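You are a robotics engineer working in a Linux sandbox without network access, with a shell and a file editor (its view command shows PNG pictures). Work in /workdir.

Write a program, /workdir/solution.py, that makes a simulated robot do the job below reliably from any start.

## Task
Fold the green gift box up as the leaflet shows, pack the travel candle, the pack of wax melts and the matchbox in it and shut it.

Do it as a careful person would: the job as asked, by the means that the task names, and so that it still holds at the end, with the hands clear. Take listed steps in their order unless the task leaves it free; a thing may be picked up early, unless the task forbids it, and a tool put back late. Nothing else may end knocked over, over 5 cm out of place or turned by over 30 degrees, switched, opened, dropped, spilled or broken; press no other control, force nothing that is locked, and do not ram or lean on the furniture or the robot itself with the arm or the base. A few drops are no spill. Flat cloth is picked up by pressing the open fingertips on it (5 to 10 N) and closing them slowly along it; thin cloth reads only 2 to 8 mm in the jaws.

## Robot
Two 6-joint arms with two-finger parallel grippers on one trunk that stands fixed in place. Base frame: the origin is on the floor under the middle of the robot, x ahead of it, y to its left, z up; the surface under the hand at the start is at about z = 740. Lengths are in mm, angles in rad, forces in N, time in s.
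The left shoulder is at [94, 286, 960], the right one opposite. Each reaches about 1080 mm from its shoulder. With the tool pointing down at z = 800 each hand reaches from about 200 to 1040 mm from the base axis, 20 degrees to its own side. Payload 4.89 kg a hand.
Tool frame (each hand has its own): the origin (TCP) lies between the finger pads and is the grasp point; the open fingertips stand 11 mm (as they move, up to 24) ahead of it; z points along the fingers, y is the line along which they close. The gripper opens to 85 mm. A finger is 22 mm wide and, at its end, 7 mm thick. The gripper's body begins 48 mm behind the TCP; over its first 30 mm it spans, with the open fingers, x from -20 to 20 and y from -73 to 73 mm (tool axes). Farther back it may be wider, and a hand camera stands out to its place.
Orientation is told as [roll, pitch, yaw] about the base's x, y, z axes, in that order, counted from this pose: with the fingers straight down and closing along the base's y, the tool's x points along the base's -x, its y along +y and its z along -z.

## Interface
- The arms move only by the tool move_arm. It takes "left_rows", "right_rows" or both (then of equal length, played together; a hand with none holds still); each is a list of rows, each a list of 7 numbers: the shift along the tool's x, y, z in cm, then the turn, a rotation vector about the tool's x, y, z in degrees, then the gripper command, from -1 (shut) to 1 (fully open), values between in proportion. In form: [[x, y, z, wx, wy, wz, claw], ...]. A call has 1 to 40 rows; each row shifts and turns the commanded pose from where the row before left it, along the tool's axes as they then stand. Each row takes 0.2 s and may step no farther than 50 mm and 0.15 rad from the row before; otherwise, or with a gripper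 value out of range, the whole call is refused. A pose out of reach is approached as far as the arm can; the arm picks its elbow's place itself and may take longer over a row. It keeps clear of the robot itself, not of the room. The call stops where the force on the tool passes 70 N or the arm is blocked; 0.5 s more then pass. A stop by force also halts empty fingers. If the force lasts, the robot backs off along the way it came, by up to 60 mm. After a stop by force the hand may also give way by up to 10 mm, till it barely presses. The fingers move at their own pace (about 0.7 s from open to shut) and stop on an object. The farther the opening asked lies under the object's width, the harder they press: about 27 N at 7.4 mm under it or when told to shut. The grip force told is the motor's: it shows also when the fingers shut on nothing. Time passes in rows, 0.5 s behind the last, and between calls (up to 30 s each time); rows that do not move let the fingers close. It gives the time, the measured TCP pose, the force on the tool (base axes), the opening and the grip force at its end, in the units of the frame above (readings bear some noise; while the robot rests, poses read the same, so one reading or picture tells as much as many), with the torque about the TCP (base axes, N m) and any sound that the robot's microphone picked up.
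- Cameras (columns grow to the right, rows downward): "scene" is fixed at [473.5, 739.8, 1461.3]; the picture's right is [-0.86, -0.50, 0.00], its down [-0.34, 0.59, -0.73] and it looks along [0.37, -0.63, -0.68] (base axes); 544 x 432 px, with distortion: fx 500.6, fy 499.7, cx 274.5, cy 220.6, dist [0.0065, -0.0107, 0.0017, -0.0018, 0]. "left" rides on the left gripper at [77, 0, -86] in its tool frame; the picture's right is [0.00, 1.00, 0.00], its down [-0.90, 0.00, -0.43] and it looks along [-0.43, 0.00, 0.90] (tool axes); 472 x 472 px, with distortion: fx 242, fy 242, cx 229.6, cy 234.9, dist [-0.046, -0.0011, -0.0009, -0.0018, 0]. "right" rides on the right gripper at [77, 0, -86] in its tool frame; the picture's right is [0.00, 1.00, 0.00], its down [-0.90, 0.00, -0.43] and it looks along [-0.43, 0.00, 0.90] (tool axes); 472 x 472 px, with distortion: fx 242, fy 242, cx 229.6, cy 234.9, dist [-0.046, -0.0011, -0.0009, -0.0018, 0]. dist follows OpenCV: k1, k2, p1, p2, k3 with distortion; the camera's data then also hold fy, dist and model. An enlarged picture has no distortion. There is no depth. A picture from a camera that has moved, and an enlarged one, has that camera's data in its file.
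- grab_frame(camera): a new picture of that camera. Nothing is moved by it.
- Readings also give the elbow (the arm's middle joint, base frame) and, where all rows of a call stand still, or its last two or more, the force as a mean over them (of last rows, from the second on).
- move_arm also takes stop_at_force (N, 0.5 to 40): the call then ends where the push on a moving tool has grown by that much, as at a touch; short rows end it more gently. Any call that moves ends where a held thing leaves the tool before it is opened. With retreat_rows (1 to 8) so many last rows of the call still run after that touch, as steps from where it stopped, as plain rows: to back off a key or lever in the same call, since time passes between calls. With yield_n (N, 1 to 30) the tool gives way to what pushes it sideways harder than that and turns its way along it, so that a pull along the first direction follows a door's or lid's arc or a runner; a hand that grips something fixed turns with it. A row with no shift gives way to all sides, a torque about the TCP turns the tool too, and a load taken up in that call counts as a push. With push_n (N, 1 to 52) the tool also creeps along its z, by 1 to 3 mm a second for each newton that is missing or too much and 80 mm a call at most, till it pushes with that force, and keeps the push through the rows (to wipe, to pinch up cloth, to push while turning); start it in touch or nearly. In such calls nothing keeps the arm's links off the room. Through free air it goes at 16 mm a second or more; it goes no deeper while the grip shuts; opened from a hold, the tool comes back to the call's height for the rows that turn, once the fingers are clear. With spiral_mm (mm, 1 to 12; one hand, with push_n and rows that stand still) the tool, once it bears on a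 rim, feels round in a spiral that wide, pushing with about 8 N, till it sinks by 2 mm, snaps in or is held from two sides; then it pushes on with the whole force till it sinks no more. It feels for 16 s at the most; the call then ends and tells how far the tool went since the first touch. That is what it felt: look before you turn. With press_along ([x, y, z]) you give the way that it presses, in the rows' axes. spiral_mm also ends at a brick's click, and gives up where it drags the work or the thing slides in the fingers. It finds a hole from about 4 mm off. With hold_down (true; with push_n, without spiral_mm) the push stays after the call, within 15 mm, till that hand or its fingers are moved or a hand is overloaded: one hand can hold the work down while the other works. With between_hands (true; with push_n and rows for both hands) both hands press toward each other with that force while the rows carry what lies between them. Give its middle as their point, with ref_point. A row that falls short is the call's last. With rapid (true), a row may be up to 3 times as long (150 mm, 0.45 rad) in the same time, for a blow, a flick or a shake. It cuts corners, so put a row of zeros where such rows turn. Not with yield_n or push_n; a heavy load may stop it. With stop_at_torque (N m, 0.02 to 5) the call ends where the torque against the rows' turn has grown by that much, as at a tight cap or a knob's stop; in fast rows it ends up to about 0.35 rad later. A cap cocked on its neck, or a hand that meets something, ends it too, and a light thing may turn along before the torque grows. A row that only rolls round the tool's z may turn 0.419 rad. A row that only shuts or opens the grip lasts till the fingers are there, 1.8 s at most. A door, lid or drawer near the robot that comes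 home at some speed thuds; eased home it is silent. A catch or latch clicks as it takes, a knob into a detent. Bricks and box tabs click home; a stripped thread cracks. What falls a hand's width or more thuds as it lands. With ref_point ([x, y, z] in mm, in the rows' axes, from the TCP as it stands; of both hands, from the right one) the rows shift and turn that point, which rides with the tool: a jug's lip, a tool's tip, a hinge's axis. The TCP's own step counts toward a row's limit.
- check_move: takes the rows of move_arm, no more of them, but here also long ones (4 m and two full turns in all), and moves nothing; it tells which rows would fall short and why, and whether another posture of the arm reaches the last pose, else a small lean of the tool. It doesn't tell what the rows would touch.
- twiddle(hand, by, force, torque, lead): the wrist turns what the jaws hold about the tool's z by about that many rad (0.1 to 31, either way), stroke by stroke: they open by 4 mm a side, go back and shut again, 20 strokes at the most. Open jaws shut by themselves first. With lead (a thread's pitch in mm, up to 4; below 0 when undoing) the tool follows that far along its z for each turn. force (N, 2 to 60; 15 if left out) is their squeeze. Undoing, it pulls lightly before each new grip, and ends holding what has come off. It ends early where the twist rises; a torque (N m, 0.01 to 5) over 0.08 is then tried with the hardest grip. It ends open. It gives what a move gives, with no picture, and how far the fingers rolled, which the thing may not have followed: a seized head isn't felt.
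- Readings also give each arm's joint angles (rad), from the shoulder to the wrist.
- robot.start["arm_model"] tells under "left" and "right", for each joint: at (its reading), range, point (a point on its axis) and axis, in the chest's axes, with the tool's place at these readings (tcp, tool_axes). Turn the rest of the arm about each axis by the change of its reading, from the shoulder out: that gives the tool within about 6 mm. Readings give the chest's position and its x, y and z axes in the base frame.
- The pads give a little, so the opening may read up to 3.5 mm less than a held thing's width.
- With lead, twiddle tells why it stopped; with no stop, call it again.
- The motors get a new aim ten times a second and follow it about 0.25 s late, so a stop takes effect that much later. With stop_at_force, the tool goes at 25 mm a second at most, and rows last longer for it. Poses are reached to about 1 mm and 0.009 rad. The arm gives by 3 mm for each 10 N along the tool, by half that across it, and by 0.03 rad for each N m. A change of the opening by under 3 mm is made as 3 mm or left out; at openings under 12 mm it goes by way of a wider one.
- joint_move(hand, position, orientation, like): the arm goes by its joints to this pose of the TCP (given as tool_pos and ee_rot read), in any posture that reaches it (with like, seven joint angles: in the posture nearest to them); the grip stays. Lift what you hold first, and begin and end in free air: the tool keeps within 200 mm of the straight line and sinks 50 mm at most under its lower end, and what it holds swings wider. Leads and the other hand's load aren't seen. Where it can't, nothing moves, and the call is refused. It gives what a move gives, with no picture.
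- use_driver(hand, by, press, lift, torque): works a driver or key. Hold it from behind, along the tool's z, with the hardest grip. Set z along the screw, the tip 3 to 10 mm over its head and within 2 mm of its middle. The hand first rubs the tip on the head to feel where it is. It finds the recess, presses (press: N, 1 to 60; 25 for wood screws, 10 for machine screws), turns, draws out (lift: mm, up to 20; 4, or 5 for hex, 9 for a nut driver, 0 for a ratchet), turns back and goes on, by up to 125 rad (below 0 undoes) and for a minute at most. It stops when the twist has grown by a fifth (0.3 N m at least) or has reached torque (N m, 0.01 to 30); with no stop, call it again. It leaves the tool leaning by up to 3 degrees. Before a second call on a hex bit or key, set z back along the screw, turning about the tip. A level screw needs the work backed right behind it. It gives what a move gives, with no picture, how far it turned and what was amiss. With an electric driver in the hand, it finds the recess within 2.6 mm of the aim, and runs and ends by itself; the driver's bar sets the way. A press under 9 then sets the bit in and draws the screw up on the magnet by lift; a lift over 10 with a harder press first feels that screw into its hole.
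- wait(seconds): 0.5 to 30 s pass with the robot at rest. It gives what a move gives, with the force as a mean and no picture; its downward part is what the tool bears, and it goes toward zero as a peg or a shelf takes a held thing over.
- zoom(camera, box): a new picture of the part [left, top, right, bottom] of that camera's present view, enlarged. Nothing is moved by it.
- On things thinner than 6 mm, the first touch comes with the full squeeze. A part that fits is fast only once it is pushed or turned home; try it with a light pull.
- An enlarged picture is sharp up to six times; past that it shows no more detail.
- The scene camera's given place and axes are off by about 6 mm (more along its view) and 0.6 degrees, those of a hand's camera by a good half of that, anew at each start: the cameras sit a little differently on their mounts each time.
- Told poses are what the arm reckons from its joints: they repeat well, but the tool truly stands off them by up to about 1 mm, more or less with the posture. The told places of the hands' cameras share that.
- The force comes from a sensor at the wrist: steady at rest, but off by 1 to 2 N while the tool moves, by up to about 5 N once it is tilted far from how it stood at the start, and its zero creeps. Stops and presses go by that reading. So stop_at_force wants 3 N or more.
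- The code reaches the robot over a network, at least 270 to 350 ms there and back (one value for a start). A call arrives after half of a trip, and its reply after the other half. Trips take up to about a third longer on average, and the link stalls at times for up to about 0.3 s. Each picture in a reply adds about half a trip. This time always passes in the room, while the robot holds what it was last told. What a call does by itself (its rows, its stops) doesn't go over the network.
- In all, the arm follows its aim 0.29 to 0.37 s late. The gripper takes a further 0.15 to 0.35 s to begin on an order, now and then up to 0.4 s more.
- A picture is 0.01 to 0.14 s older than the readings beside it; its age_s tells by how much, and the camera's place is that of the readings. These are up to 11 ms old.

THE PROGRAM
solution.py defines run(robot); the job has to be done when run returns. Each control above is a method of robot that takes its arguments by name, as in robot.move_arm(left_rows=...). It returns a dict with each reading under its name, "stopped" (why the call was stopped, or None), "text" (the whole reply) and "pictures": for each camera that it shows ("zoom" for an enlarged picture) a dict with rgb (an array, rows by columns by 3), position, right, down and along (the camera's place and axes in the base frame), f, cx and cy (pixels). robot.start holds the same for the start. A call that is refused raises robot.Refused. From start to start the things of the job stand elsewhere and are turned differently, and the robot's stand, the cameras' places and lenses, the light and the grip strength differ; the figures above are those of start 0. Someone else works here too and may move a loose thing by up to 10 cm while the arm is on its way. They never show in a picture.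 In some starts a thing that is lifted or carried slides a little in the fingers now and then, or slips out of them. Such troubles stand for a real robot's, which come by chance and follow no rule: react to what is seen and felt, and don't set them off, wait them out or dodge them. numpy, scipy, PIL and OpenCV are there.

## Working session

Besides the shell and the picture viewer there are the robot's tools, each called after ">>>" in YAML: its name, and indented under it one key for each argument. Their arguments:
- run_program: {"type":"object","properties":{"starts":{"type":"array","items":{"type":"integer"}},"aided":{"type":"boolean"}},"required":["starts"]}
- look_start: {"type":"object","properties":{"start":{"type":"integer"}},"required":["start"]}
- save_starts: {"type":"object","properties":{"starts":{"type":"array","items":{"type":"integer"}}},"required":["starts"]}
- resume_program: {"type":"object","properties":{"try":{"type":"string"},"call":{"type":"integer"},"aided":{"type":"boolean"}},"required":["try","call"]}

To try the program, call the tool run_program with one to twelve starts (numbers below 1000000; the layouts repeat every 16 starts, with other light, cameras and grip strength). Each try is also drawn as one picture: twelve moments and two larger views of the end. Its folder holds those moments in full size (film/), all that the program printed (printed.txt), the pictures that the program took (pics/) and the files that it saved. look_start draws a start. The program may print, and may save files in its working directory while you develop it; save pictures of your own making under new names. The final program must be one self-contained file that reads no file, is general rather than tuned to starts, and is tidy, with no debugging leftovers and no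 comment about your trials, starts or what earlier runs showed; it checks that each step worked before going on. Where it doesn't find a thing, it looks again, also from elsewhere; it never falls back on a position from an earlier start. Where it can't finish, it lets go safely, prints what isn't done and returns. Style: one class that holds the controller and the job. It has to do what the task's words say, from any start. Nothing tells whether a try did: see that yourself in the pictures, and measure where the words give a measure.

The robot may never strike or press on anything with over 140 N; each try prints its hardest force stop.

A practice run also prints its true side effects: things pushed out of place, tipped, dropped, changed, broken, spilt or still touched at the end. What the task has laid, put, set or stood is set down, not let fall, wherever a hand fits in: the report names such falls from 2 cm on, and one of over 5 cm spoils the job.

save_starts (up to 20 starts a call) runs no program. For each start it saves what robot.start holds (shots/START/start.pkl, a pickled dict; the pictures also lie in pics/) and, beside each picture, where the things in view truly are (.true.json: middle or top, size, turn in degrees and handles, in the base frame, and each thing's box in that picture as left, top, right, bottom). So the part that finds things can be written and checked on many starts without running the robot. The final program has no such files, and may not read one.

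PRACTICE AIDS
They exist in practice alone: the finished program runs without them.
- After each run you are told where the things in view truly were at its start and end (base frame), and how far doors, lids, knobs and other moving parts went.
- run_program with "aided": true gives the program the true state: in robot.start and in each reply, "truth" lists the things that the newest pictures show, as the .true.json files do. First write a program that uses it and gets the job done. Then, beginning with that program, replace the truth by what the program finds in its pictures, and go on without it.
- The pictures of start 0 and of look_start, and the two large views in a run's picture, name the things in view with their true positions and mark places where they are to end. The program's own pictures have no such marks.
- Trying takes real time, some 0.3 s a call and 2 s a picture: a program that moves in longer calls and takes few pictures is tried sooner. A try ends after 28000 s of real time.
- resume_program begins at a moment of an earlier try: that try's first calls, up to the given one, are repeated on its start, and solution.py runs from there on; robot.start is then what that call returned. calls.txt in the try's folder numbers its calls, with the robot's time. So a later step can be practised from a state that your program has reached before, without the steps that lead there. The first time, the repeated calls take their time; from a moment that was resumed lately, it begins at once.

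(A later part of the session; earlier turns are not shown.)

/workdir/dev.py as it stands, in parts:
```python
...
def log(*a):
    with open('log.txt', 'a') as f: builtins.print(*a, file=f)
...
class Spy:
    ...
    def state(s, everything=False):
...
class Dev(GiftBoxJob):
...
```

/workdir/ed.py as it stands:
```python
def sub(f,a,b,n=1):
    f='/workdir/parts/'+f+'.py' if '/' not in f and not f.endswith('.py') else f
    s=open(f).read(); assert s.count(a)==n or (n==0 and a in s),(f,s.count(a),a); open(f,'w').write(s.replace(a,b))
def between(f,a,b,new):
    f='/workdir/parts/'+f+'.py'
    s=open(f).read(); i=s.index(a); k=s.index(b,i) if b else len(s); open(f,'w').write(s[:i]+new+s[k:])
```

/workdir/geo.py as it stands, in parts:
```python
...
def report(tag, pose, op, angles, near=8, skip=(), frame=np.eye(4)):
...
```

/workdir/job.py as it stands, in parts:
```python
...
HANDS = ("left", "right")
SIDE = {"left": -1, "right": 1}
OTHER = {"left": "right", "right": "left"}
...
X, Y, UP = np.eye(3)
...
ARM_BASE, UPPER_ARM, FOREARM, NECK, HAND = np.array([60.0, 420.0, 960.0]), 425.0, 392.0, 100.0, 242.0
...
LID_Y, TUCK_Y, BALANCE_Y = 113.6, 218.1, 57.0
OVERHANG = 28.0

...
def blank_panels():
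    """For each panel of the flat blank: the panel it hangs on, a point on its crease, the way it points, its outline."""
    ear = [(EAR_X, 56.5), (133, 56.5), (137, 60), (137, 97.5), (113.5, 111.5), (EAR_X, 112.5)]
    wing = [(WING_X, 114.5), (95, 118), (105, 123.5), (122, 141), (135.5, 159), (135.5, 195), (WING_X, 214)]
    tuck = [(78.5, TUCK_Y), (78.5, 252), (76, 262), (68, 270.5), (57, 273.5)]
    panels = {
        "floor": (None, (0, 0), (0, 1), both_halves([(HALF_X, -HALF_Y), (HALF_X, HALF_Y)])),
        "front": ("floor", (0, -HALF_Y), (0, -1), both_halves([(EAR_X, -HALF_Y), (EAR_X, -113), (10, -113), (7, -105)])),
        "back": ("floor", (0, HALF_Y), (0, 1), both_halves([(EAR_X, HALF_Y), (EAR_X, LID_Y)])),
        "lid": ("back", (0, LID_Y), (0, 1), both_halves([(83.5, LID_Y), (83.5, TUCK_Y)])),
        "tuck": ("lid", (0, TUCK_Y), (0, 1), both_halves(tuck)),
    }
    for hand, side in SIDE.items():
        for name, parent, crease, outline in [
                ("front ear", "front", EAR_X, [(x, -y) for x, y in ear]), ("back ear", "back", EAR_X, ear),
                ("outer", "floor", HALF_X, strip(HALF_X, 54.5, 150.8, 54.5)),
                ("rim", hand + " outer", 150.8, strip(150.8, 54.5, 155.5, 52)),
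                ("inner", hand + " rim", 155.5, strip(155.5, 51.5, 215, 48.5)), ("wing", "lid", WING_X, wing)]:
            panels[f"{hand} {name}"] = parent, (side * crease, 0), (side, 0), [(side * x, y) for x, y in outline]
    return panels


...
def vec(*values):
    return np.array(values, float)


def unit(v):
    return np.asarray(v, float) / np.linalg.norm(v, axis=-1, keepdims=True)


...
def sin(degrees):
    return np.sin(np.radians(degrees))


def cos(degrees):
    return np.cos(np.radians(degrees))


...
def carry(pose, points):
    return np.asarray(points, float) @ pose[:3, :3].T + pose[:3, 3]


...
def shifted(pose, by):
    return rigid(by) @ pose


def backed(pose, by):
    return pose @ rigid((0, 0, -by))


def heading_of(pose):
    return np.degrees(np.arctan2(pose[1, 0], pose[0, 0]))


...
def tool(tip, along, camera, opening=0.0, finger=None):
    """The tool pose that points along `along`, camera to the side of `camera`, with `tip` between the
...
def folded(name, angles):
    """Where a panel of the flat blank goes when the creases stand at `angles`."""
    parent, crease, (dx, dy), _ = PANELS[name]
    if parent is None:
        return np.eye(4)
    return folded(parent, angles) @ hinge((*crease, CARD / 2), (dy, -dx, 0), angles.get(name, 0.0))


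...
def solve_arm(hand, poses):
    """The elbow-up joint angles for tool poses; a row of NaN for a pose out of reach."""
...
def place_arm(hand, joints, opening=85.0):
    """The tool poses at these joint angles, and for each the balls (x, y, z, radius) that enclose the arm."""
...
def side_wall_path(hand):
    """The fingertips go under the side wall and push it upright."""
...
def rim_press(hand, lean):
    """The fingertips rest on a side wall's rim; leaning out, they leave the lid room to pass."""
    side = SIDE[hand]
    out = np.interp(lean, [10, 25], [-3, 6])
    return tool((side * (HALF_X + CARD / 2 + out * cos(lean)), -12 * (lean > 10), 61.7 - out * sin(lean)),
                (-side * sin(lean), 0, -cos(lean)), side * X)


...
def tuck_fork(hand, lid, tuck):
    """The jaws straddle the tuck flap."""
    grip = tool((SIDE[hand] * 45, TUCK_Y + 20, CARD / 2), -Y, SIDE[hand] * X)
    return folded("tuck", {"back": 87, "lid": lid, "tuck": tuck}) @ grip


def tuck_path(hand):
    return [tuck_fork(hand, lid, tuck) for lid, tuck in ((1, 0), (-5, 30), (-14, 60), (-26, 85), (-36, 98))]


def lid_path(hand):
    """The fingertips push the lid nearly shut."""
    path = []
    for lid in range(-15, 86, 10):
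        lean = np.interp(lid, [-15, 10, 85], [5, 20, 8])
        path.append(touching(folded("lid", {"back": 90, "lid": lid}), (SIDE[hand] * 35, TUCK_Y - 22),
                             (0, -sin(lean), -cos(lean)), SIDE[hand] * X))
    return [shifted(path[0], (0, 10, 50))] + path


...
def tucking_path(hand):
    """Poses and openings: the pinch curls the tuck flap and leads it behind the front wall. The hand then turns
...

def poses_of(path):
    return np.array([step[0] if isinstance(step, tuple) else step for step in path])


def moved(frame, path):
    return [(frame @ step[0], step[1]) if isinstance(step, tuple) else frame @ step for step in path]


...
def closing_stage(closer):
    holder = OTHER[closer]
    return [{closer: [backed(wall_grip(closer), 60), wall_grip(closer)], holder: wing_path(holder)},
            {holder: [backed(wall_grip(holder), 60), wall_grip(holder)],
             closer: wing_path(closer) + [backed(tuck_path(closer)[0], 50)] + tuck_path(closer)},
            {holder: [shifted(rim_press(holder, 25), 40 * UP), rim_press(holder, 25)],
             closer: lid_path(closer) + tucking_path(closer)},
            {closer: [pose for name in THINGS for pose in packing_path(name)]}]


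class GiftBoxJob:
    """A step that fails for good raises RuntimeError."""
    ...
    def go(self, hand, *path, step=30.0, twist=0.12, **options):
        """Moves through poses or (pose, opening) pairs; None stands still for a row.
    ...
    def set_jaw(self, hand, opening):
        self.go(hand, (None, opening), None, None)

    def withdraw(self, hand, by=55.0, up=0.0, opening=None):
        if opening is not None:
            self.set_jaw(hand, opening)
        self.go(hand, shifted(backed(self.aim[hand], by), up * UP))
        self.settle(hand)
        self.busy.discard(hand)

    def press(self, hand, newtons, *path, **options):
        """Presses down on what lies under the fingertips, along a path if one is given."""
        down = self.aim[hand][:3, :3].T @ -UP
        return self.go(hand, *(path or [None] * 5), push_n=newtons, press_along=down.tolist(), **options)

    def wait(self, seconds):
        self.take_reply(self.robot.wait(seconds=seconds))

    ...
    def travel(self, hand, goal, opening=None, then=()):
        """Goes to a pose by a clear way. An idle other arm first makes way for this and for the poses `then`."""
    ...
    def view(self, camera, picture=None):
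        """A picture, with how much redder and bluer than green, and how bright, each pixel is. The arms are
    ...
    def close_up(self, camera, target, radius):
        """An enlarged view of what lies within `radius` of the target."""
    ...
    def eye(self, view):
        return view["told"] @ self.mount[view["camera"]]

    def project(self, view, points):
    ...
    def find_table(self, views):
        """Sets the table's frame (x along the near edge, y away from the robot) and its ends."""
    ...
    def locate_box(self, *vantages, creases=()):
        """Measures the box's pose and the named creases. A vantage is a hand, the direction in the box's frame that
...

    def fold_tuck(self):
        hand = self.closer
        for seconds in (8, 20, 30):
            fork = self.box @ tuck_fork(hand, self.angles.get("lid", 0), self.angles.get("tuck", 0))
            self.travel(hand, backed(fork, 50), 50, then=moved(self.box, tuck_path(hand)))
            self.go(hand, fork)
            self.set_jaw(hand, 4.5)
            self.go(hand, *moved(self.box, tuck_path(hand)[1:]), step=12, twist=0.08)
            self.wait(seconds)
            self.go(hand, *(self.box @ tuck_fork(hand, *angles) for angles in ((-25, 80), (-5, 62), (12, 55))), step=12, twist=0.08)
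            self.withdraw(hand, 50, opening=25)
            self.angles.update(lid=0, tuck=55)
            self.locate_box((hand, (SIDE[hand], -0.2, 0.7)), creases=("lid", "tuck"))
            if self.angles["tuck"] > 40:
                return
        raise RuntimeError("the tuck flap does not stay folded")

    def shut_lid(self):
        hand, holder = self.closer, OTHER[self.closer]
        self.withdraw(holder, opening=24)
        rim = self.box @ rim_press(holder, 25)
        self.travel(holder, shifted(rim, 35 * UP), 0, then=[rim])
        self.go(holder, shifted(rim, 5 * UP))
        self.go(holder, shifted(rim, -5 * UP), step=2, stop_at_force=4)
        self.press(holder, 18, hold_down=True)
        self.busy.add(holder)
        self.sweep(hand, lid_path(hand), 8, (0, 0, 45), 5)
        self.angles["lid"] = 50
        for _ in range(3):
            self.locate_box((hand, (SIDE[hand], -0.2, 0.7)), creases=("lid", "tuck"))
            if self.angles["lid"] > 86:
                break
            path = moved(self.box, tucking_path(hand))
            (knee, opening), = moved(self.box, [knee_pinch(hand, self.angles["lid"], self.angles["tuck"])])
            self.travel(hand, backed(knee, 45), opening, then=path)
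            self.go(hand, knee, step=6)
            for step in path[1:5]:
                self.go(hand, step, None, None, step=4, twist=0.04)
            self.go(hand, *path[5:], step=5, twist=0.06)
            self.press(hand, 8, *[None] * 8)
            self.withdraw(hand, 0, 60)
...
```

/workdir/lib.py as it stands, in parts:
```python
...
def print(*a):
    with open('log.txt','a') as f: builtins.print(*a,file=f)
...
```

```bash
cd /workdir; grep -n "=== " runs/036_start1/log.txt; sed -n '/=== 7/,$p' runs/036_start1/log.txt | cut -c1-200; cat geo.py; cat sheet; cat ed.py
```

```text
1:=== 0 find the blank and the things: call 0 t=0
6:=== 1 take up the blank: call 7 t=10
33:=== 2 raise the front and back walls: call 84 t=194
49:=== 3 fold the ears in: call 110 t=301
62:=== 4 raise the side walls and roll the inner walls in: call 141 t=431
97:=== 5 pack the things: call 214 t=642
140:=== 6 fold the lid's wings: call 287 t=800
150:=== 7 fold the tuck flap: call 311 t=888
156:=== 8 shut the lid: call 322 t=922
=== 7 fold the tuck flap: call 311 t=888
[315] fold_tuck<_run_code L F=[-1.5 -0.6  7.4] B=85 LID=-21 TUCK=84
[317] fold_tuck<_run_code L B=91 LID=8 TUCK=53
[318] set_jaw<withdraw L LID=3
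[319] withdraw<fold_tuck L TUCK=49
   fit[322] 2v q=0.87 err 1.1,0.3,0.6 LID 7/2 TUCK 47/49
=== 8 shut the lid: call 322 t=922
[327] shut_lid<_run_code R STOP in row 5 (right hand): the force on the tool changed b 
[328] press<shut_lid R F=[-3.8 -1.2 17.3] 
[330] sweep<shut_lid L LID=84
[332] sweep<shut_lid L LID=52
   fit[336] 2v q=0.82 err 0.1,-0.9,-0.7 LID 57/52 TUCK 41/49
[338] shut_lid<_run_code L LID=56
[340] shut_lid<_run_code L LID=59
[341] shut_lid<_run_code L LID=64
[343] shut_lid<_run_code L LID=86
[344] press<shut_lid L F=[ 3.2 -0.2  6.9] TUCK=42
[345] withdraw<shut_lid L LID=54
   fit[348] 2v q=0.76 err 1.5,-2.1,-0.5 LID 57/54 TUCK 40/42
[350] shut_lid<_run_code L LID=58
[351] shut_lid<_run_code L TUCK=48
[353] shut_lid<_run_code L LID=63
[355] shut_lid<_run_code L LID=86
[356] press<shut_lid L F=[3.4 1.6 7.3] TUCK=42
[357] withdraw<shut_lid L LID=55
   fit[360] 2v q=0.67 err 1.6,-1.9,-0.5 LID 58/55 TUCK 40/42
[362] shut_lid<_run_code L LID=58
[363] shut_lid<_run_code L TUCK=46
[365] shut_lid<_run_code L LID=63 TUCK=49
[367] shut_lid<_run_code L LID=85
[368] press<shut_lid L F=[5.  0.  8.1] TUCK=41
[369] withdraw<shut_lid L LID=55
   fit[374] 2v q=0.84 err 0.4,-0.4,-0.5 LID 58/55
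FAIL RuntimeError('the lid does not stay shut') ['g:62', 'shut_lid:1660']
"""dev: clearance of the hand model to the panels"""
from job import *
np.set_printoptions(precision=1, suppress=True, linewidth=200)
def samples(name, step=2.5):
    o = np.array(PANELS[name][3], 'f4'); lo, hi = o.min(0), o.max(0)
    P = [(x, y) for x in np.arange(lo[0], hi[0], step*2) for y in np.arange(lo[1], hi[1], step*2) if cv2.pointPolygonTest(o, (float(x), float(y)), False) >= 0]
    for a, b in zip(o, np.roll(o, -1, 0)): P += list(np.linspace(a, b, int(np.linalg.norm(a-b)/step)+2))
    P = np.array(P); return np.c_[P, np.full(len(P), CARD/2)]
S = {n: samples(n) for n in PANELS}
def boxd(P, lo, hi):
    d = np.maximum(np.array(lo)-P, P-np.array(hi)); return np.linalg.norm(np.maximum(d, 0), axis=1)+np.minimum(d.max(1), 0)
def hand_dist(pose, op, P):
    Q = carry(np.linalg.inv(pose), P); t = tip_ahead(op); h = op/2; A = Q.copy(); A[:, 1] = np.abs(A[:, 1])
    parts = {'pad': boxd(A, (-11, h, t-37.5), (11, h+5.8, t)), 'backing': boxd(A, (-7, h+5, t-42), (7, h+13, t-6.5))}
    a, b = vec(h+13, t-46), vec(57+op*.14, -66); L = b-a; s = np.clip((A[:, 1:]-a)@L/(L@L), 0, 1)
    dl = np.linalg.norm(A[:, 1:]-a-s[:, None]*L, axis=1)-7; dx = np.abs(A[:, 0])-19
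    parts['link'] = np.hypot(np.maximum(dl, 0), np.maximum(dx, 0))+np.minimum(np.maximum(dl, dx), 0)
    parts['palm'] = boxd(A, (-20, -50, -90), (20, 45, -48))
    r = np.hypot(Q[:, 0], Q[:, 1])-40; dz = np.maximum(Q[:, 2]+83, -315-Q[:, 2]); parts['body'] = np.hypot(np.maximum(r, 0), np.maximum(dz, 0))+np.minimum(np.maximum(r, dz), 0)
    parts['cam'] = boxd(Q, (30, -13, -117), (97, 13, -83)); parts['block'] = boxd(Q, (-55, -17, -120), (-30, 17, -83))
    k = min(parts, key=lambda k: parts[k].min()); return parts[k].min(), k
TABLE = np.array([(x, y, 0) for x in range(-400, 401, 5) for y in range(-400, 401, 5)], float)
def report(tag, pose, op, angles, near=8, skip=(), frame=np.eye(4)):
    out = []
    for n in PANELS:
        if n in skip: continue
        d, k = hand_dist(pose, op, carry(frame@folded(n, angles), S[n]))
        if d < near: out.append(f'{n}:{k} {d:.0f}')
    d, k = hand_dist(pose, op, TABLE)
    if d < near: out.append(f'table:{k} {d:.0f}')
    print(tag, ' | '.join(out))
#!/usr/bin/env python3
import sys,glob,cv2,numpy as np
d=sorted(glob.glob('/workdir/runs/*'))[-1]
n=int(sys.argv[1]) if len(sys.argv)>1 else 4; kind=sys.argv[2] if len(sys.argv)>2 else 'zoom'
f=sorted(glob.glob(d+f'/pics/*{kind}.png'))[-n:]
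w=2 if n<=4 else 3
S=(500,400) if n<=4 else (400,320)
ims=[cv2.putText(cv2.resize(cv2.imread(x),S),x.split('/')[-1][:3],(4,20),0,.7,(0,255,255),2) for x in f]
while len(ims)%w: ims.append(ims[0]*0)
cv2.imwrite('/tmp/a.png',np.vstack([np.hstack(ims[i:i+w]) for i in range(0,len(ims),w)]))
def sub(f,a,b,n=1):
    f='/workdir/parts/'+f+'.py' if '/' not in f and not f.endswith('.py') else f
    s=open(f).read(); assert s.count(a)==n or (n==0 and a in s),(f,s.count(a),a); open(f,'w').write(s.replace(a,b))
def between(f,a,b,new):
    f='/workdir/parts/'+f+'.py'
    s=open(f).read(); i=s.index(a); k=s.index(b,i) if b else len(s); open(f,'w').write(s[:i]+new+s[k:])
```

```bash
cd /workdir
python3 - <<'E'
from ed import *
between('b_paths','def lid_path(hand):','def poses_of(path):','''def curling_path(hand, lid=0.0, tuck=55.0):
    """The front finger bears on the tuck flap, curls it against the lid's spring, and leads it down behind the front
    wall, while the rear finger takes the lid along."""
    path = []
    for lid, tuck, lean in ((lid, tuck, 5), (max(lid, 18), tuck + 4, 8), (max(lid, 30), 68, 10), (max(lid, 36), 80, 14),
                            (max(lid, 39), 95, 17), (41, 110, 15), (43, 122, 7), (51, 122, 15), (59, 122, 23), (66, 120, 31)):
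        tip = carry(folded("tuck", {"back": 90, "lid": lid, "tuck": tuck}), (SIDE[hand] * 30, TUCK_Y + 30, 0))
        path.append(tool(tip, (0, sin(lean), -cos(lean)), SIDE[hand] * X, KNEE, -Y))
    return [shifted(path[0], 30 * UP)] + path


def lid_path(hand):
    """The hand turns about its rear finger, so that the front one lifts off the tuck flap, and pushes the lid down."""
    path = []
    for lid, lean in ((67, 20), (68, 5), (69, -10), (70, -20), (78, -20), (86, -16)):
        tip = carry(folded("lid", {"back": 90, "lid": lid}), (SIDE[hand] * 30, TUCK_Y - 24, 0))
        path.append(tool(tip, (0, sin(lean), -cos(lean)), SIDE[hand] * X, KNEE, Y))
    return path


''')
sub('b_paths',"closer: lid_path(closer) + tucking_path(closer)}","closer: curling_path(closer) + lid_path(closer)}")
sub('a_head',"OVERHANG = 28.0","OVERHANG, KNEE = 28.0, 32.0")
E
./build; cat > /tmp/g1.py <<'E'
import sys; sys.path.insert(0,'/workdir')
from geo import *
A={'front':90,'back':90}
for h in HANDS: A.update({f'{h} {p}':90 for p in ('outer','rim','inner','front ear','back ear','wing')})
P=curling_path('left')
st=[(0,55),(0,55),(18,59),(30,68),(36,80),(39,95),(41,110),(43,122),(51,122),(59,122),(66,120)]
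for p,(l,t) in zip(P,st): report(f'{l},{t} {p[:3,3]}',p,KNEE,{**A,'lid':l,'tuck':t},near=12)
for p,l in zip(lid_path('left'),(67,68,69,70,78,86)): report(f'{l} {p[:3,3]}',p,KNEE,{**A,'lid':l,'tuck':103 if l<75 else 95},near=12)
E
python3 /tmp/g1.py
```

```text
0,55 [-30.   43.4 237.3] 
0,55 [-30.   43.4 207.3] tuck:pad -1
18,59 [-30.    4.9 192.5] tuck:pad -1
30,68 [-30.  -16.7 173.2] lid:pad 3 | tuck:pad 1
36,80 [-30.  -25.1 158.9] lid:pad 1 | tuck:pad 1
39,95 [-30.  -25.7 148.3] lid:pad 0 | tuck:pad 1
41,110 [-30.  -20.6 140. ] lid:pad 1 | tuck:pad 1
43,122 [-30.  -13.1 133.1] lid:pad 0 | tuck:pad 1
51,122 [-30.  -22.5 123.1] lid:pad 0 | tuck:pad 1
59,122 [-30.  -30.4 111.9] lid:pad 0 | tuck:pad 1
66,120 [-30.  -37.6 101.2] lid:pad 1 | tuck:pad 1
67 [-30.  -43.1 109. ] lid:pad 1 | tuck:pad 4
68 [-30.  -38.7 113. ] lid:pad 1 | tuck:pad 8
69 [-30.  -33.1 115.6] lid:pad 1 | tuck:pad 8
70 [-30. -29. 116.] lid:pad 1 | tuck:pad 8
78 [-30.  -32.2 105.2] lid:pad -0 | tuck:pad 9
86 [-30.  -35.7  93.6] lid:pad -0 | tuck:pad 10
```

```bash
cd /workdir; cat > solution.py <<'E'
import sys; sys.path.insert(0,'/workdir')
from dev import *
def run(robot):
    s=Dev(robot,resume='036_start1:8'); hand,holder=s.closer,OTHER[s.closer]
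    s.withdraw(holder, opening=24)
    rim = s.box @ rim_press(holder, 25)
    s.travel(holder, shifted(rim, 35 * UP), 0, then=[rim])
    s.go(holder, shifted(rim, 5 * UP))
    s.go(holder, shifted(rim, -5 * UP), step=2, stop_at_force=4)
    s.press(holder, 18, hold_down=True)
    s.busy.add(holder)
    path=moved(s.box,curling_path(hand,s.angles['lid']-4,s.angles['tuck']+3)); down=moved(s.box,lid_path(hand))
    s.travel(hand,path[0],KNEE,then=path+down)
    log('ready',s.spy.n,s.now[hand+'_opening'])
    for p in path[1:]+down:
        s.go(hand,p,None,step=6,twist=0.06)
        s.close_up('scene',s.box[:3,3]+60*UP,130)
        T=s.spy.truth; log('  L %.0f T %.0f B %.0f'%(T['LID']['now'],T['TUCK']['now'],T['B']['now']),np.array(s.now[hand+'_ft_force']))
    s.press(hand, 8, *[None] * 8)
    s.withdraw(hand, 0, 60); log(s.spy.state(True))
    s.withdraw(holder, 30, 30)
    s.wait(20); s.close_up('scene',s.box[:3,3]+60*UP,130); log(s.spy.state(True))
E
```

```text
(no output)
```

>>> resume_program:
  try: "036_start1"
  call: 322
  aided: true

```text
start 1: the program ran to its end; ended at 1008 s after 44 calls; force stops 0; side effects: none; picture: runs/038_start1/film.png
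truly, at the start (base frame, mm): green gift box middle [770.0, 216.0, 741.0], turned -126.0 degrees; travel candle middle [971.0, 507.0, 753.0], turned -139.0 degrees; green gift box inside top [773.0, 214.0, 742.0], turned -126.0 degrees; pack of wax melts middle [872.0, 20.0, 751.0], turned 9.0 degrees; matchbox middle [940.0, -135.0, 748.0], turned -56.0 degrees; green gift box right inner wall middle [661.0, 67.0, 741.0], turned to -0.0 degrees (shut 90.0, open 0.0); green gift box front wall middle [703.0, 265.0, 741.0], turned to 0.0 degrees (shut 90.0, open 0.0); green gift box right wall top middle [680.0, 92.0, 741.0], turned to -0.0 degrees (shut 90.0, open 0.0); green gift box left front ear middle [770.0, 355.0, 741.0], turned to -0.0 degrees (shut 90.0, open 0.0); green gift box right front ear middle [638.0, 174.0, 741.0], turned to 0.0 degrees (shut 90.0, open 0.0); green gift box right outer wall middle [699.0, 119.0, 741.0], turned to 0.0 degrees (shut 90.0, open 0.0); green gift box right back ear middle [770.0, 78.0, 741.0], turned to 0.0 degrees (shut 90.0, open 0.0); green gift box right lid wing middle [843.0, 33.0, 741.0], turned to -0.0 degrees (shut 90.0, open 0.0); green gift box left outer wall middle [841.0, 314.0, 741.0], turned to -0.0 degrees (shut 90.0, open 0.0)
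truly, at the end (base frame, mm): green gift box middle [669.0, 100.0, 741.0], turned -90.0 degrees; travel candle middle [681.0, 53.0, 755.0], turned -138.0 degrees; green gift box inside top [673.0, 99.0, 742.0], turned -90.0 degrees; pack of wax melts middle [673.0, 153.0, 751.0], turned -2.0 degrees; matchbox middle [657.0, 104.0, 750.0], turned 0.0 degrees; green gift box right wall top middle [669.0, 11.0, 801.0], turned to 88.3 degrees (shut 90.0, open 0.0); green gift box lid middle [669.0, 100.0, 799.0], turned to 91.0 degrees (shut 90.0, open 0.0); green gift box right lid wing middle [668.0, 17.0, 776.0], turned to 91.1 degrees (shut 90.0, open 0.0); green gift box right outer wall middle [669.0, 9.0, 771.0], turned to 89.6 degrees (shut 90.0, open 0.0); green gift box right inner wall middle [669.0, 13.0, 772.0], turned to 92.0 degrees (shut 90.0, open 0.0); green gift box right front ear middle [638.0, 11.0, 770.0], turned to 89.8 degrees (shut 90.0, open 0.0); green gift box left wall top middle [670.0, 188.0, 801.0], turned to 88.6 degrees (shut 90.0, open 0.0); green gift box right back ear middle [698.0, 11.0, 769.0], turned to 89.8 degrees (shut 90.0, open 0.0); green gift box front wall middle [615.0, 100.0, 771.0], turned to 89.2 degrees (shut 90.0, open 0.0); green gift box tuck flap middle [617.0, 100.0, 770.0], turned to 88.6 degrees (shut 90.0, open 0.0); green gift box left lid wing middle [670.0, 181.0, 776.0], turned to 91.4 degrees (shut 90.0, open 0.0)
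truly, parts that move: green gift box right inner wall turns from 90 (shut) to 0 (open) degrees: -0 at the start, -0 to 104.3 on the way, 92 at the end; green gift box front wall turns from 90 (shut) to 0 (open) degrees: 0 at the start, -16.2 to 141.3 on the way, 89.2 at the end; green gift box right wall top turns from 90 (shut) to 0 (open) degrees: -0 at the start, -0 to 102.4 on the way, 88.3 at the end; green gift box left front ear turns from 90 (shut) to 0 (open) degrees: -0 at the start, -4.1 to 155.8 on the way, 89.5 at the end; green gift box right front ear turns from 90 (shut) to 0 (open) degrees: 0 at the start, -4.1 to 154.3 on the way, 89.8 at the end; green gift box right outer wall turns from 90 (shut) to 0 (open) degrees: 0 at the start, -0.5 to 90.4 on the way, 89.6 at the end; green gift box right back ear turns from 90 (shut) to 0 (open) degrees: 0 at the start, 0 to 163.4 on the way, 89.8 at the end; green gift box right lid wing turns from 90 (shut) to 0 (open) degrees: -0 at the start, -0.7 to 155.2 on the way, 91.1 at the end
```

```bash
cd /workdir; grep -v "^\[" runs/038_start1/log.txt | cut -c1-200; ./sheet 9
```

```text
ready 329 31.9
  L 4 T 53 B 91 [ 0.4 -0.3  0.4]
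  L 16 T 59 B 91 [ 0.9 -0.3 -0.3]
  L 28 T 71 B 91 [ 0.5 -1.1  1. ]
  L 34 T 83 B 91 [-0.7  0.3  0.9]
  L 38 T 97 B 91 [-0.8  1.   1.9]
  L 40 T 111 B 91 [-1.3  1.   2. ]
  L 43 T 120 B 91 [-1.1  0.5  2.8]
  L 51 T 122 B 91 [-0.4 -1.4  2.4]
  L 58 T 122 B 91 [0.  0.5 1.9]
  L 65 T 121 B 91 [-0.2 -2.   2.2]
  L 66 T 105 B 91 [1.5 0.3 0.9]
  L 67 T 105 B 91 [ 1.2 -0.2 -0.4]
  L 68 T 104 B 91 [0.9 0.7 0.2]
  L 70 T 104 B 91 [ 1.1  0.3 -1.1]
  L 78 T 99 B 91 [ 1.6  0.5 -0.7]
  L 86 T 93 B 91 [ 1.9 -0.2  1.2]
F=89 LID=91 Lt=89 Lw=91 Rbe=90 Rfe=90 Ri=92 Ro=90 Rt=88 Rw=91 TUCK=89
F=89 LID=91 Lt=89 Lw=91 Rbe=90 Rfe=90 Ri=92 Ro=90 Rt=88 Rw=91 TUCK=89
```

View /tmp/a.png

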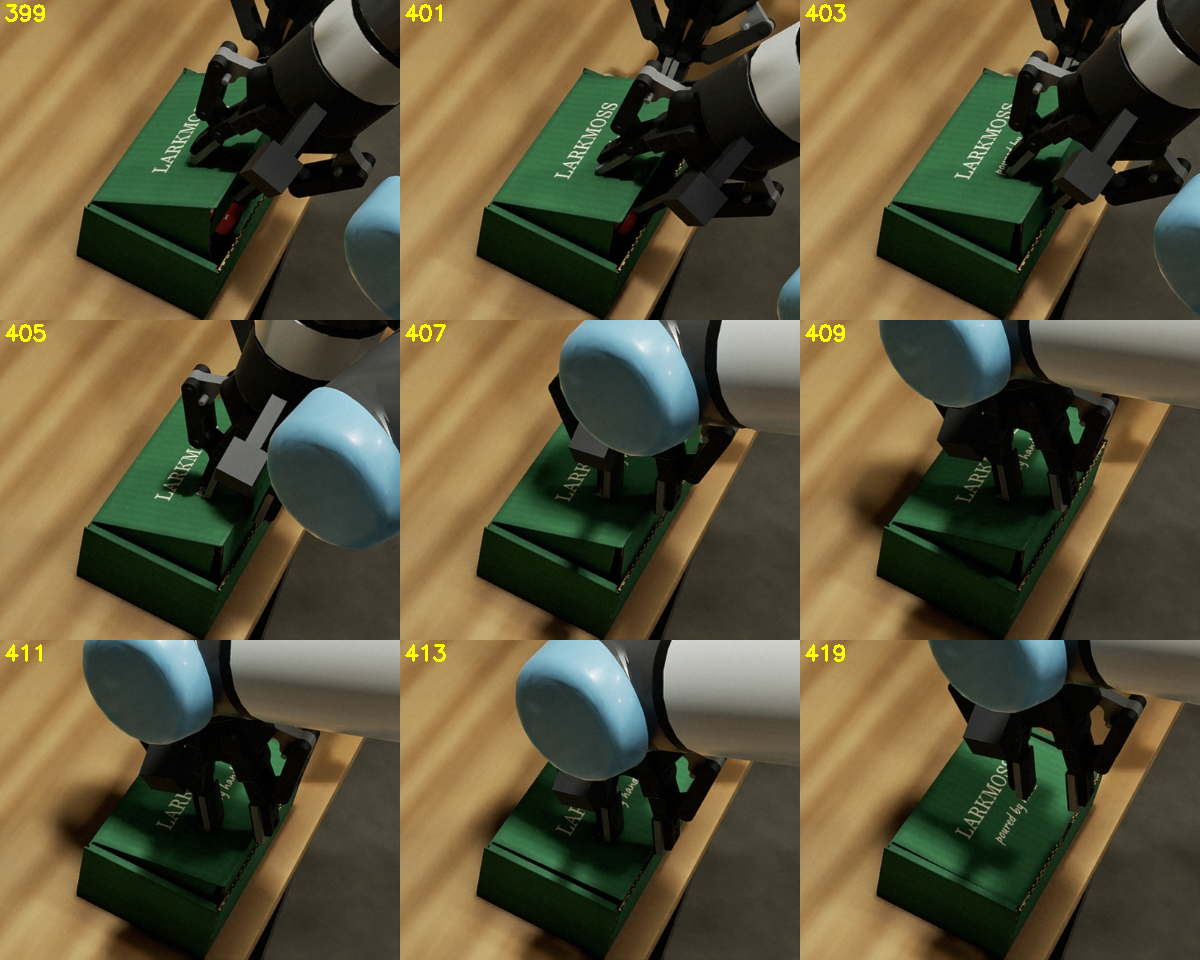

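```bash
cd /workdir
for n in 1 3; do sed -n '/=== 5/,/=== 8/p' runs/036_start$n/log.txt | grep -o " B=[0-9]*\| B [0-9]*/[0-9na]*\|LID [-0-9]*/[-0-9na]*" | tr '\n' ' '; echo; done
python3 - <<'E'
from ed import *
between('b_paths','def tuck_path(hand):','def curling_path','''def tuck_path(hand, lid=0.0, tuck=0.0):
    """The jaws fold the tuck flap to a right angle, and bend the lid back meanwhile."""
    return [tuck_fork(hand, *angles) for angles in np.linspace((lid, tuck), (-24, 90), 8)]


''')
sub('b_paths','(43, 122, 7), (51, 122, 15), (59, 122, 23), (66, 120, 31)','(43, 120, 8), (51, 120, 16), (59, 120, 24), (66, 118, 32)')
between('g_fold','    def fold_tuck(self):',None,'''    def fold_tuck(self):
        hand = self.closer
        for seconds in (8, 20, 30):
            path = moved(self.box, tuck_path(hand, self.angles.get("lid", 0), self.angles.get("tuck", 0)))
            self.travel(hand, backed(path[0], 50), 50, then=path)
            self.go(hand, path[0])
            self.set_jaw(hand, 4.5)
            self.go(hand, *path[1:], step=12, twist=0.08)
            self.wait(seconds)
            self.go(hand, *(self.box @ tuck_fork(hand, *angles) for angles in ((-15, 75), (-3, 60), (8, 52))), step=12, twist=0.08)
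            self.withdraw(hand, 50, opening=25)
            self.angles.update(lid=0, tuck=50)
            self.locate_box((hand, (SIDE[hand], -0.2, 0.7)), creases=("lid", "tuck"))
            if self.angles["tuck"] > 38:
                return
        raise RuntimeError("the tuck flap does not stay folded")

    def shut_lid(self):
        hand, holder = self.closer, OTHER[self.closer]
        self.withdraw(holder, opening=24)
        rim = self.box @ rim_press(holder, 25)
        self.travel(holder, shifted(rim, 35 * UP), 0, then=[rim])
        self.go(holder, shifted(rim, 5 * UP))
        self.go(holder, shifted(rim, -5 * UP), step=2, stop_at_force=4)
        self.press(holder, 18, hold_down=True)
        self.busy.add(holder)
        for attempt in range(3):
            path = lid_path(hand)
            if self.angles["lid"] > 66:
                # The tuck flap is in, and the lid only needs another push.
                path = [shifted(path[-3], 30 * UP)] + path[-3:]
            else:
                if attempt:
                    self.fold_tuck()
                path = curling_path(hand, self.angles["lid"], self.angles["tuck"]) + path
            path = moved(self.box, path)
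            self.travel(hand, path[0], KNEE, then=path)
            if self.go(hand, *path[1:], step=5, twist=0.06, stop_at_force=12):
                self.press(hand, 8 + 4 * attempt, *[None] * 8)
            self.withdraw(hand, 0, 60)
            self.wait(8)
            self.angles.update(lid=90, tuck=90)
            self.locate_box((hand, (SIDE[hand], -0.2, 0.6)), creases=("lid", "tuck"))
            if self.angles["lid"] > 86:
                return self.withdraw(holder, 30, 30)
        raise RuntimeError("the lid does not stay shut")
''')
E
cat > /tmp/cab.py <<'E'
import sys,pickle; sys.path.insert(0,'/workdir')
from job import *
np.set_printoptions(precision=0, suppress=True)
for n,px in ((13,[(240,172),(248,153),(201,215),(271,143)]),(3,[(237,168),(231,152),(213,199),(270,150)])):
    views,table,ends=pickle.load(open(f'/workdir/runs/037_start{n}/cab.pkl','rb'))
    A=np.zeros((3,3));b=np.zeros(3);R=[]
    for v,(u,w) in zip(views,px):
        e=v['told']; d=unit(e[:3,:3]@vec((u-v['cx'])/v['f'],(w-v['cy'])/v['f'],1)); M=np.eye(3)-np.outer(d,d); A+=M;b+=M@e[:3,3];R.append((M,e[:3,3]))
    p=np.linalg.solve(A,b); print(n,p,[round(np.linalg.norm(M@(p-e))) for M,e in R],carry(np.linalg.inv(table),p),ends,[v['rgb'].shape for v in views][0], table[:2,3], heading_of(table))
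E
python3 /tmp/cab.py
```

```text
 B 88/89 LID 1/-2  B 88/nan LID 2/-2  B 88/89 LID 2/-2 LID 2/-2 LID 2/-1  B=85  B=91 LID 7/2 
 B 88/89 LID 2/-1  B 88/nan LID 2/-1  B 88/89 LID 2/-1 LID 1/-2 LID 1/-1  B=86  B=91 LID 4/-1 
13 [514. 168. 908.] [7, 4, 4, 1] [-401. -349.  168.] [-558.  636.] (472, 472, 3) [ 478. -361.] -134.982111073104
3 [296. 642. 902.] [9, 3, 4, 4] [-419. -348.  162.] [-576.  643.] (472, 472, 3) [643. 222.] -90.13866002300578
```

```bash
cd /workdir; head -8 runs/036_start13/log.txt | cut -c1-220; tail -8 runs/036_start13/log.txt | cut -c1-260; ls runs/036_start13 | head -50 | tr '\n' ' '; sed -n 195,202p runs/036_start13/calls.txt | cut -c1-600
```

```text
=== 0 find the blank and the things: call 0 t=0
[1] travel<look L box@639,-489,741,-83,0 matchbox@459,-533,748,36,0 melts@407,-792,749,-95,0 candle@901,-233,753,76,0
   spot[5] True candle [-1.2 -9.1] melts [ 4.  -0.1] 0 matchbox [ 3.6 -1.6] 0
   fit[7] 2v q=0.76 err 5.1,-1.2,-0.4
table -135.0 d=593 ends [-555.4  638.4] clutter 1163 blank (-17,207,52) edge (-225,26,0) tip (-105,0,52) work (-45,68,30) right right 65
=== 1 take up the blank: call 7 t=11
   spot[8] True candle [-0.2  4.8] melts [-0.7  8.7] 0 matchbox [0.3 7.8] -0
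[10] travel<take R pillar candle@1174,-467,800,135,0
[192] raise_side_wall<fold_side_walls R box@569,-336,816,-106,54
[194] raise_side_wall<fold_side_walls R box@559,-375,741,-106,0
   fit[197] 2v q=0.94 err 0.7,0.4,0.6 Lo 28/nan B 87/87 LID 0/-0
[198] travel<raise_side_wall L STOP in row 9 (left hand): the arm was blocked (forearm on  !the left forearm leant on something, up to 18 N 
FAIL RuntimeError('the left hand was stopped in row 9 (left hand): the arm was blocked (forearm on something outside); the commanded pose is now the measured one') ['g:62', 'fold_side_walls:1575', 'raise_side_wall:1539', 'travel:717', 'follow:729', 'go:598']
[199] set_jaw<withdraw L !the left forearm leant on something, up to 15 N 
[200] withdraw<stand_clear L !the left forearm leant on something, up to 14 N 
[201] set_jaw<withdraw R Ri=94
calls.txt film film.png log.txt mark_0.pkl mark_1.pkl mark_2.pkl mark_3.pkl mark_4.pkl pics printed.txt solution.py v_105_box.pkl v_11_thing.pkl v_122_box.pkl v_138_box.pkl v_156_box.pkl v_162_box.pkl v_172_box.pkl v_197_box.pkl v_19_thing.pkl v_31_thing.pkl v_48_box.pkl v_56_box.pkl v_5_survey.pkl v_5_thing.pkl v_64_box.pkl v_72_box.pkl v_88_box.pkl v_8_thing.pkl v_94_box.pkl 195 578.7 s move_arm
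196 579.1 s zoom
197 579.7 s zoom
198 583.3 s move_arm
199 585.6 s move_arm
200 587.2 s move_arm
201 589.3 s move_arm
202 590.9 s move_arm
```

```bash
cd /workdir; cat > /tmp/c2.py <<'E'
import sys,pickle; sys.path.insert(0,'/workdir')
from job import *
np.set_printoptions(precision=0, suppress=True,linewidth=200)
d,n,tr=pickle.load(open('/workdir/runs/036_start13/mark_4.pkl','rb'))
views,mount,truth,box,angles,cr=pickle.load(open('/workdir/runs/036_start13/v_197_box.pkl','rb'))
look=views[0]['told']@np.linalg.inv(d['on_hand']['left'])
goal=shifted(box@side_wall_path('left')[0],25*UP)
T=np.linalg.inv(d['table'])
a,b=solve_arm('left',[look,goal])
for s in np.linspace(0,1,6):
    balls=place_arm('left',a+(b-a)*s)[1][0]; P=carry(T,balls[:,:3])
    dist=np.linalg.norm(np.maximum(0,P-(d['ends'][0]+157,-348,165)),axis=1)-balls[:,3]
    k=dist.argmin(); print(round(s,1),k,P[k],round(dist[k]),'elbow',P[9],'end',P[16])
print(carry(T,[ARM_BASE]))
E
python3 /tmp/c2.py; python3 - <<'E'
import pickle,cv2,numpy as np
ims=[]
for n in (13,):
    views,table,ends=pickle.load(open(f'/workdir/runs/037_start{n}/cab.pkl','rb'))
    ims+=[v['rgb'][...,::-1] for v in views[:2]]
ims.append(cv2.resize(cv2.imread('/workdir/runs/036_start13/film/'+sorted(__import__('os').listdir('/workdir/runs/036_start13/film'))[-1]),(594,472)))
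cv2.imwrite('/tmp/a.png',np.hstack(ims))
E
ls runs/036_start13/film
```

```text
0.0 16 [-353. -377.  385.] 177 elbow [-283. -688.  613.] end [-353. -377.  385.]
0.2 16 [-383. -354.  356.] 144 elbow [-301. -653.  595.] end [-383. -354.  356.]
0.4 16 [-415. -335.  324.] 111 elbow [-321. -622.  574.] end [-415. -335.  324.]
0.6 16 [-448. -320.  288.] 78 elbow [-344. -594.  549.] end [-448. -320.  288.]
0.8 16 [-481. -311.  249.] 44 elbow [-368. -570.  521.] end [-481. -311.  249.]
1.0 17 [-528. -312.  208.] 11 elbow [-394. -550.  490.] end [-514. -306.  208.]
[[-254. -848.  220.]]
00_0s.png
01_25s.png
02_50s.png
03_84s.png
04_108s.png
05_138s.png
06_180s.png
07_226s.png
08_298s.png
09_400s.png
10_498s.png
11_591s.png
```

View /tmp/a.png

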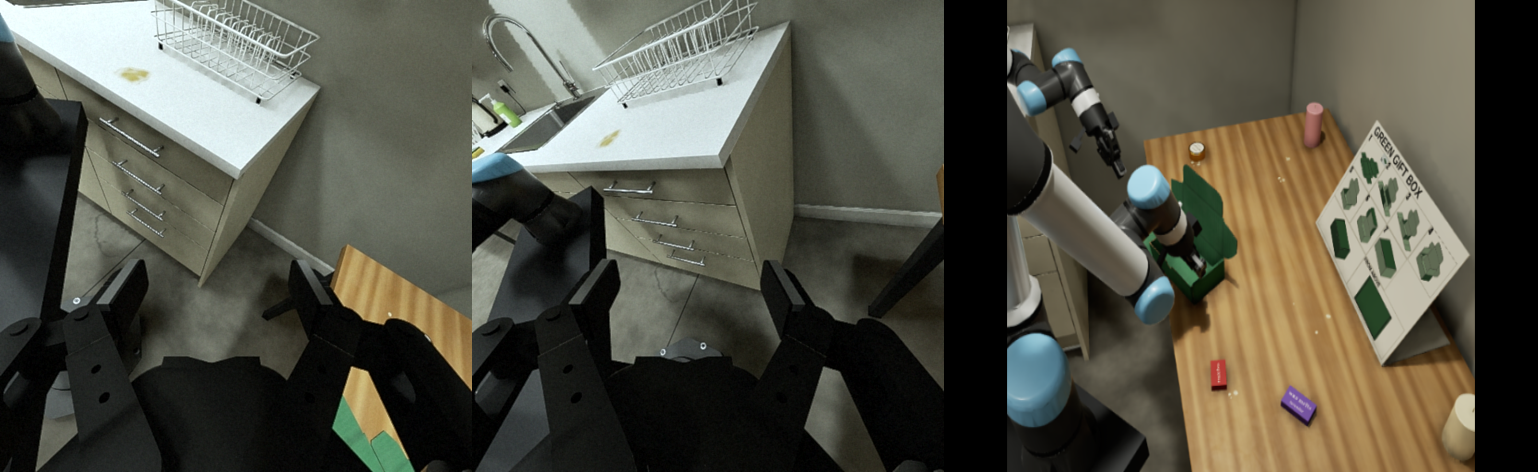

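```bash
cd /workdir; cat fake.py | head -70; cat /tmp/p3.py
```

```text
"""kinematic dry run without vision:  python3 fake.py starts..."""
import sys, os, pickle, json, time, traceback
from job import *
np.set_printoptions(precision=1, suppress=True, linewidth=200)
def where(skip=('call', 'send', 'go', '<module>', 'move_arm', 'follow','where')):
    fr = sys._getframe(1); names = []
    while fr: names.append(f'{fr.f_code.co_name}:{fr.f_lineno}'); fr = fr.f_back
    return [n for n in names if n.split(':')[0] not in skip][:4]
class Fake:
    class Refused(Exception): pass
    def __init__(s, n):
        s.start = pickle.load(open(f'/workdir/shots/{n}/start.pkl', 'rb')); s.T = {}
        for c in ('scene', 'left', 'right'):
            for t in json.load(open(f'/workdir/shots/{n}/pics/000_{c}.true.json'))['things']: s.T[t['name']] = t
        k = GiftBoxJob(s); s.cmd = {h: k.pose(h) for h in HANDS}; s.q = {h: k.joints(h) for h in HANDS}; s.op = dict(k.jaw); s.n = s.t = s.pics = 0
    def reply(s, text=''):
        s.n += 1; s.t += .9
        r = dict(s.start, stopped=None, text=text)
        for h in HANDS:
            r[h+'_tool_pos'] = s.cmd[h][:3, 3].tolist(); r[h+'_ee_rot'] = Rotation.from_matrix(s.cmd[h][:3, :3]@TOOL_DOWN).as_euler('xyz').tolist()
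            r[h+'_joint angles'] = np.insert(s.q[h], 2, 0).tolist(); r[h+'_opening'] = s.op[h]; r[h+'_grasp_force'] = 20
        return r
    def move_arm(s, **kw):
        rows = {h: kw[h+'_rows'] for h in HANDS if h+'_rows' in kw}; bad = {}; j = s.job
        for i in range(len(next(iter(rows.values())))):
            s.t += .2
            for h, R in rows.items():
                r = np.array(R[i]); assert np.linalg.norm(r[:3]) <= 5.0 and np.linalg.norm(r[3:6]) <= 8.59, r
                s.cmd[h] = s.cmd[h]@rigid(r[:3]*10, Rotation.from_rotvec(np.radians(r[3:6])).as_matrix()); s.op[h] = (r[6]+1)*42.5
                q = solve_arm(h, s.cmd[h])[0]
                if np.isnan(q).any(): bad.setdefault(h+' unreachable', (i, s.cmd[h][:3, 3].round(), s.q[h].round(2))); continue
                if np.abs(q-s.q[h]).max() > .6: bad.setdefault(h+' jump', (i, s.q[h].round(1), q.round(1)))
                s.q[h] = q
            B = {h: place_arm(h, s.q[h], s.op[h])[1] for h in HANDS}
            for h in rows:
                c = j.room(B[h][:, :30])[0]
                if c < min(-2, bad.get(h+' room', (9,))[0]): bad[h+' room'] = (round(c), i)
                for name, p in j.things.items():
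                    if name not in j.packed and name != j.load[h] and name != getattr(j, 'taking', None):
                        c = room_between(B[h], np.r_[p[:3, 3], 28])[0]
                        if c < min(0, bad.get(h+name, (9,))[0]): bad[h+name] = (round(c), i)
            d = min(room_between(B['left'][:, :34], B['right'][:, :30])[0], room_between(B['left'][:, :30], B['right'][:, :34])[0])
            if d < min(0, bad.get('arms', (99,))[0]): bad['arms'] = (round(d), i)
        if bad: print('  ', s.n+1, where(), bad)
        r = s.reply('heard: click' if 'push_n' in kw else '')
        if 'push_n' in kw:
            for h in rows: s.cmd[h][2, 3] -= 5
        return r
    def wait(s, seconds): s.t += seconds; return s.reply()
    def grab_frame(s, camera): s.pics += 1; return dict(s.reply(), pictures=s.start['pictures'])
    def zoom(s, camera, box): s.pics += 1; return dict(s.reply(), pictures={'zoom': s.start['pictures'][camera]})
class Dry(GiftBoxJob):
    def __init__(s, r):
        super().__init__(r); r.job = s; s.v0 = [GiftBoxJob.view(s, c, p) for c, p in r.start['pictures'].items()]; s.done = set()
    def view(s, c, p=None): return s.v0[0]
    def once(s, k): return k not in s.done and not s.done.add(k)
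    def find_table(s, v): return GiftBoxJob.find_table(s, s.v0) if s.once('t') else True
    def find_blank(s, v): t = s.robot.T['green gift box']; return flat(*t['centre'][:2], t['yaw'], TABLE_Z)
    def find_edge(s, v): return True
    def find_clutter(s, v):
        m = s.ends[1]-600; s.clutter = cKDTree([(m+x, y) for x in range(-220, 221, 10) for y in range(450, 640, 10)]+[(m-520, 560), (m+520, 560)])
    def spot_things(s, names, views, near=None):
        for n in names:
            t = s.robot.T[n]; s.things.setdefault(n, flat(*t['centre'][:2], t['yaw'], TABLE_Z+THINGS[n]['size'][2]/2))
            if near is s.box and near is not None: s.things[n] = s.box@flat(*np.add(THINGS[n]['place'], THINGS[n]['push'] or 0), -90, 12)
        return True
    def search_box(s, v, c): return s.box, s.angles
    def fit_box(s, v, box, angles, c, cams):
        if len(v) < 2: print('   no view', where())
        return box, dict(angles), 1
exec(open('/tmp/p2.py').read().split("if __name__")[0])
for n in map(int,sys.argv[1:]):
  j=mk(n); t0=j.table
  for dy in (0,20,40):
    j.table=t0@flat(0,dy); t=time.time(); d=j.table[:2,3]@j.table[:2,1]
    try: j.plan()
    except RuntimeError as e: print(n,round(d),e); continue
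    F=lambda p:'(%.0f,%.0f,%.0f)'%(*p[:2,3],heading_of(p)); W=lambda p:F(within(j.table@flat(j.ends[1]-600,0),p))
    print(n,round(d),'edge',W(j.edge_place),'tip',W(j.tip_place),j.holder,'work',W(j.work_place),j.closer,j.swing,'ease %.0f %.0f %.0f'%(j.ease(j.edge_place,S(edge_stage(j.holder))),j.ease(j.tip_place,S(tipping_stage(j.holder))),j.ease(j.work_place,S(folding_stage(j.holder,j.swing)+closing_stage(j.closer)))),'%.0fs'%(time.time()-t))
```

```bash
cd /workdir; cat /tmp/p2.py; sed -n 70,200p fake.py; cat > /tmp/c3.py <<'E'
import sys,pickle; sys.path.insert(0,'/workdir')
from job import *
class R: pass
ims=[]
for n in range(16):
    r=R(); r.start=pickle.load(open(f'/workdir/shots/{n}/start.pkl','rb')); j=GiftBoxJob(r)
    V=[j.view(c,p) for c,p in r.start['pictures'].items()]; j.find_table(V)
    e=j.ends[1]-1200; print(n,np.round(j.ends),round(heading_of(j.table)))
    row=[]
    for v in V:
        if v['camera']=='right': continue
        im=v['rgb'][...,::-1].copy()
        for a,b in [((157,-348,165),(157,-1200,165)),((157,-348,165),(-440,-348,165)),((137,-348,165),(137,-348,-740))]:
            P=carry(j.table,np.linspace(a,b,30)+(e,0,0)); ok=carry(np.linalg.inv(v['told']),P)[:,2]>100
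            for p in j.project(v,P[ok]): cv2.circle(im,tuple(np.int32(p)),3,(0,0,255),-1)
        row.append(cv2.resize(im,(230,200)))
    ims.append(cv2.putText(np.hstack(row),str(n),(4,20),0,.7,(0,255,255),2))
cv2.imwrite('/tmp/a.png',np.vstack([np.hstack(ims[i:i+4]) for i in range(0,16,4)]))
E
python3 /tmp/c3.py
```

```text
import sys,pickle,time; sys.path.insert(0,'/workdir')
from job import *
class R: pass
def mk(n):
    r=R(); r.start=s=pickle.load(open(f'/workdir/shots/{n}/start.pkl','rb')); j=GiftBoxJob(r)
    V=[j.view(c,p) for c,p in s['pictures'].items()]; j.find_table(V); j.box=j.find_blank(V); return j
S=lambda sc:[{h:poses_of(p) for h,p in x.items()} for x in sc]
if __name__=='__main__':
  for n in map(int,sys.argv[1:]):
    j=mk(n); print(n,'ends',j.ends,'bases',[carry(np.linalg.inv(j.table),ARM_BASE*(1,-SIDE[h],1)).round() for h in HANDS],'blank',within(j.table,j.box)[:2,3].round())
    for label,st,ys,hs in [('edge'+h,edge_stage(h),[HALF_Y-OVERHANG],[0]) for h in HANDS]+[('tip'+h,tipping_stage(h),[-30,0,40],range(-90,91,15)) for h in HANDS]+[('fold'+h,folding_stage(h),[85,105,135],range(-90,106,15)) for h in HANDS]+[('close'+h,closing_stage(h),[85,105,135],range(-90,106,15)) for h in HANDS]:
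        st=S(st); res=[]
        for x in np.arange(j.ends[0]+200,j.ends[1]-200,50):
            for y in ys:
                for hd in hs:
                    res.append((j.ease(j.table@flat(x,y,hd),st),round(x),y,hd))
        res.sort(reverse=True); print(' ',label,sum(r[0]>3 for r in res),[(round(r[0]) if np.isfinite(r[0]) else None,*r[1:]) for r in res[:6]])
        return box, dict(angles), 1
    def holds(s, *a): return True
    def take(s, name, hand, *a):
        s.taking = name; r = super().take(name, hand, *a); print(f'   take {name.split()[-1]} {hand} lean {np.degrees(np.arccos(-a[0][2,2])):.0f} w{a[1]}', r, end='' if r else '\n'); return r
    def steps(s):
        def wrapped(what, f):
            def g():
                t = time.time(); f(); V and print(f'  {what}: call {s.robot.n} t={s.robot.t:.0f} cpu {time.time()-t:.0f}')
            return what, g
        return [wrapped(*x) for x in super().steps()]
V = '-v' in sys.argv
if __name__ == '__main__':
    for n in [int(a) for a in sys.argv[1:] if a != '-v']:
        f = Fake(n); j = Dry(f); t = time.time(); print('==', n)
        try:
            for what, step in j.steps(): step()
            j.stand_clear()
        except Exception as e: print('   FAIL', repr(e), [f'{x.name}:{x.lineno}' for x in traceback.extract_tb(e.__traceback__)][-5:])
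        print('   end', j.holder, j.closer, f.n, 'calls', f.pics, 'pics', round(f.t), 's; cpu', round(time.time()-t))
0 [-652.  534.] -90
1 [-609.  576.] -90
2 [-580.  628.] -90
3 [-544.  668.] -91
4 [-620.  590.] -90
5 [-683.  502.] -90
6 [-617.  643.] -91
7 [-609.  589.] -91
8 [-595.  624.] -134
9 [-711.  489.] -90
10 [-614.  574.] -90
11 [-754.  451.] -90
12 [-515.  666.] -90
13 [-535.  556.] -134
14 [-516.  676.] -134
15 [-505.  687.] -90
```

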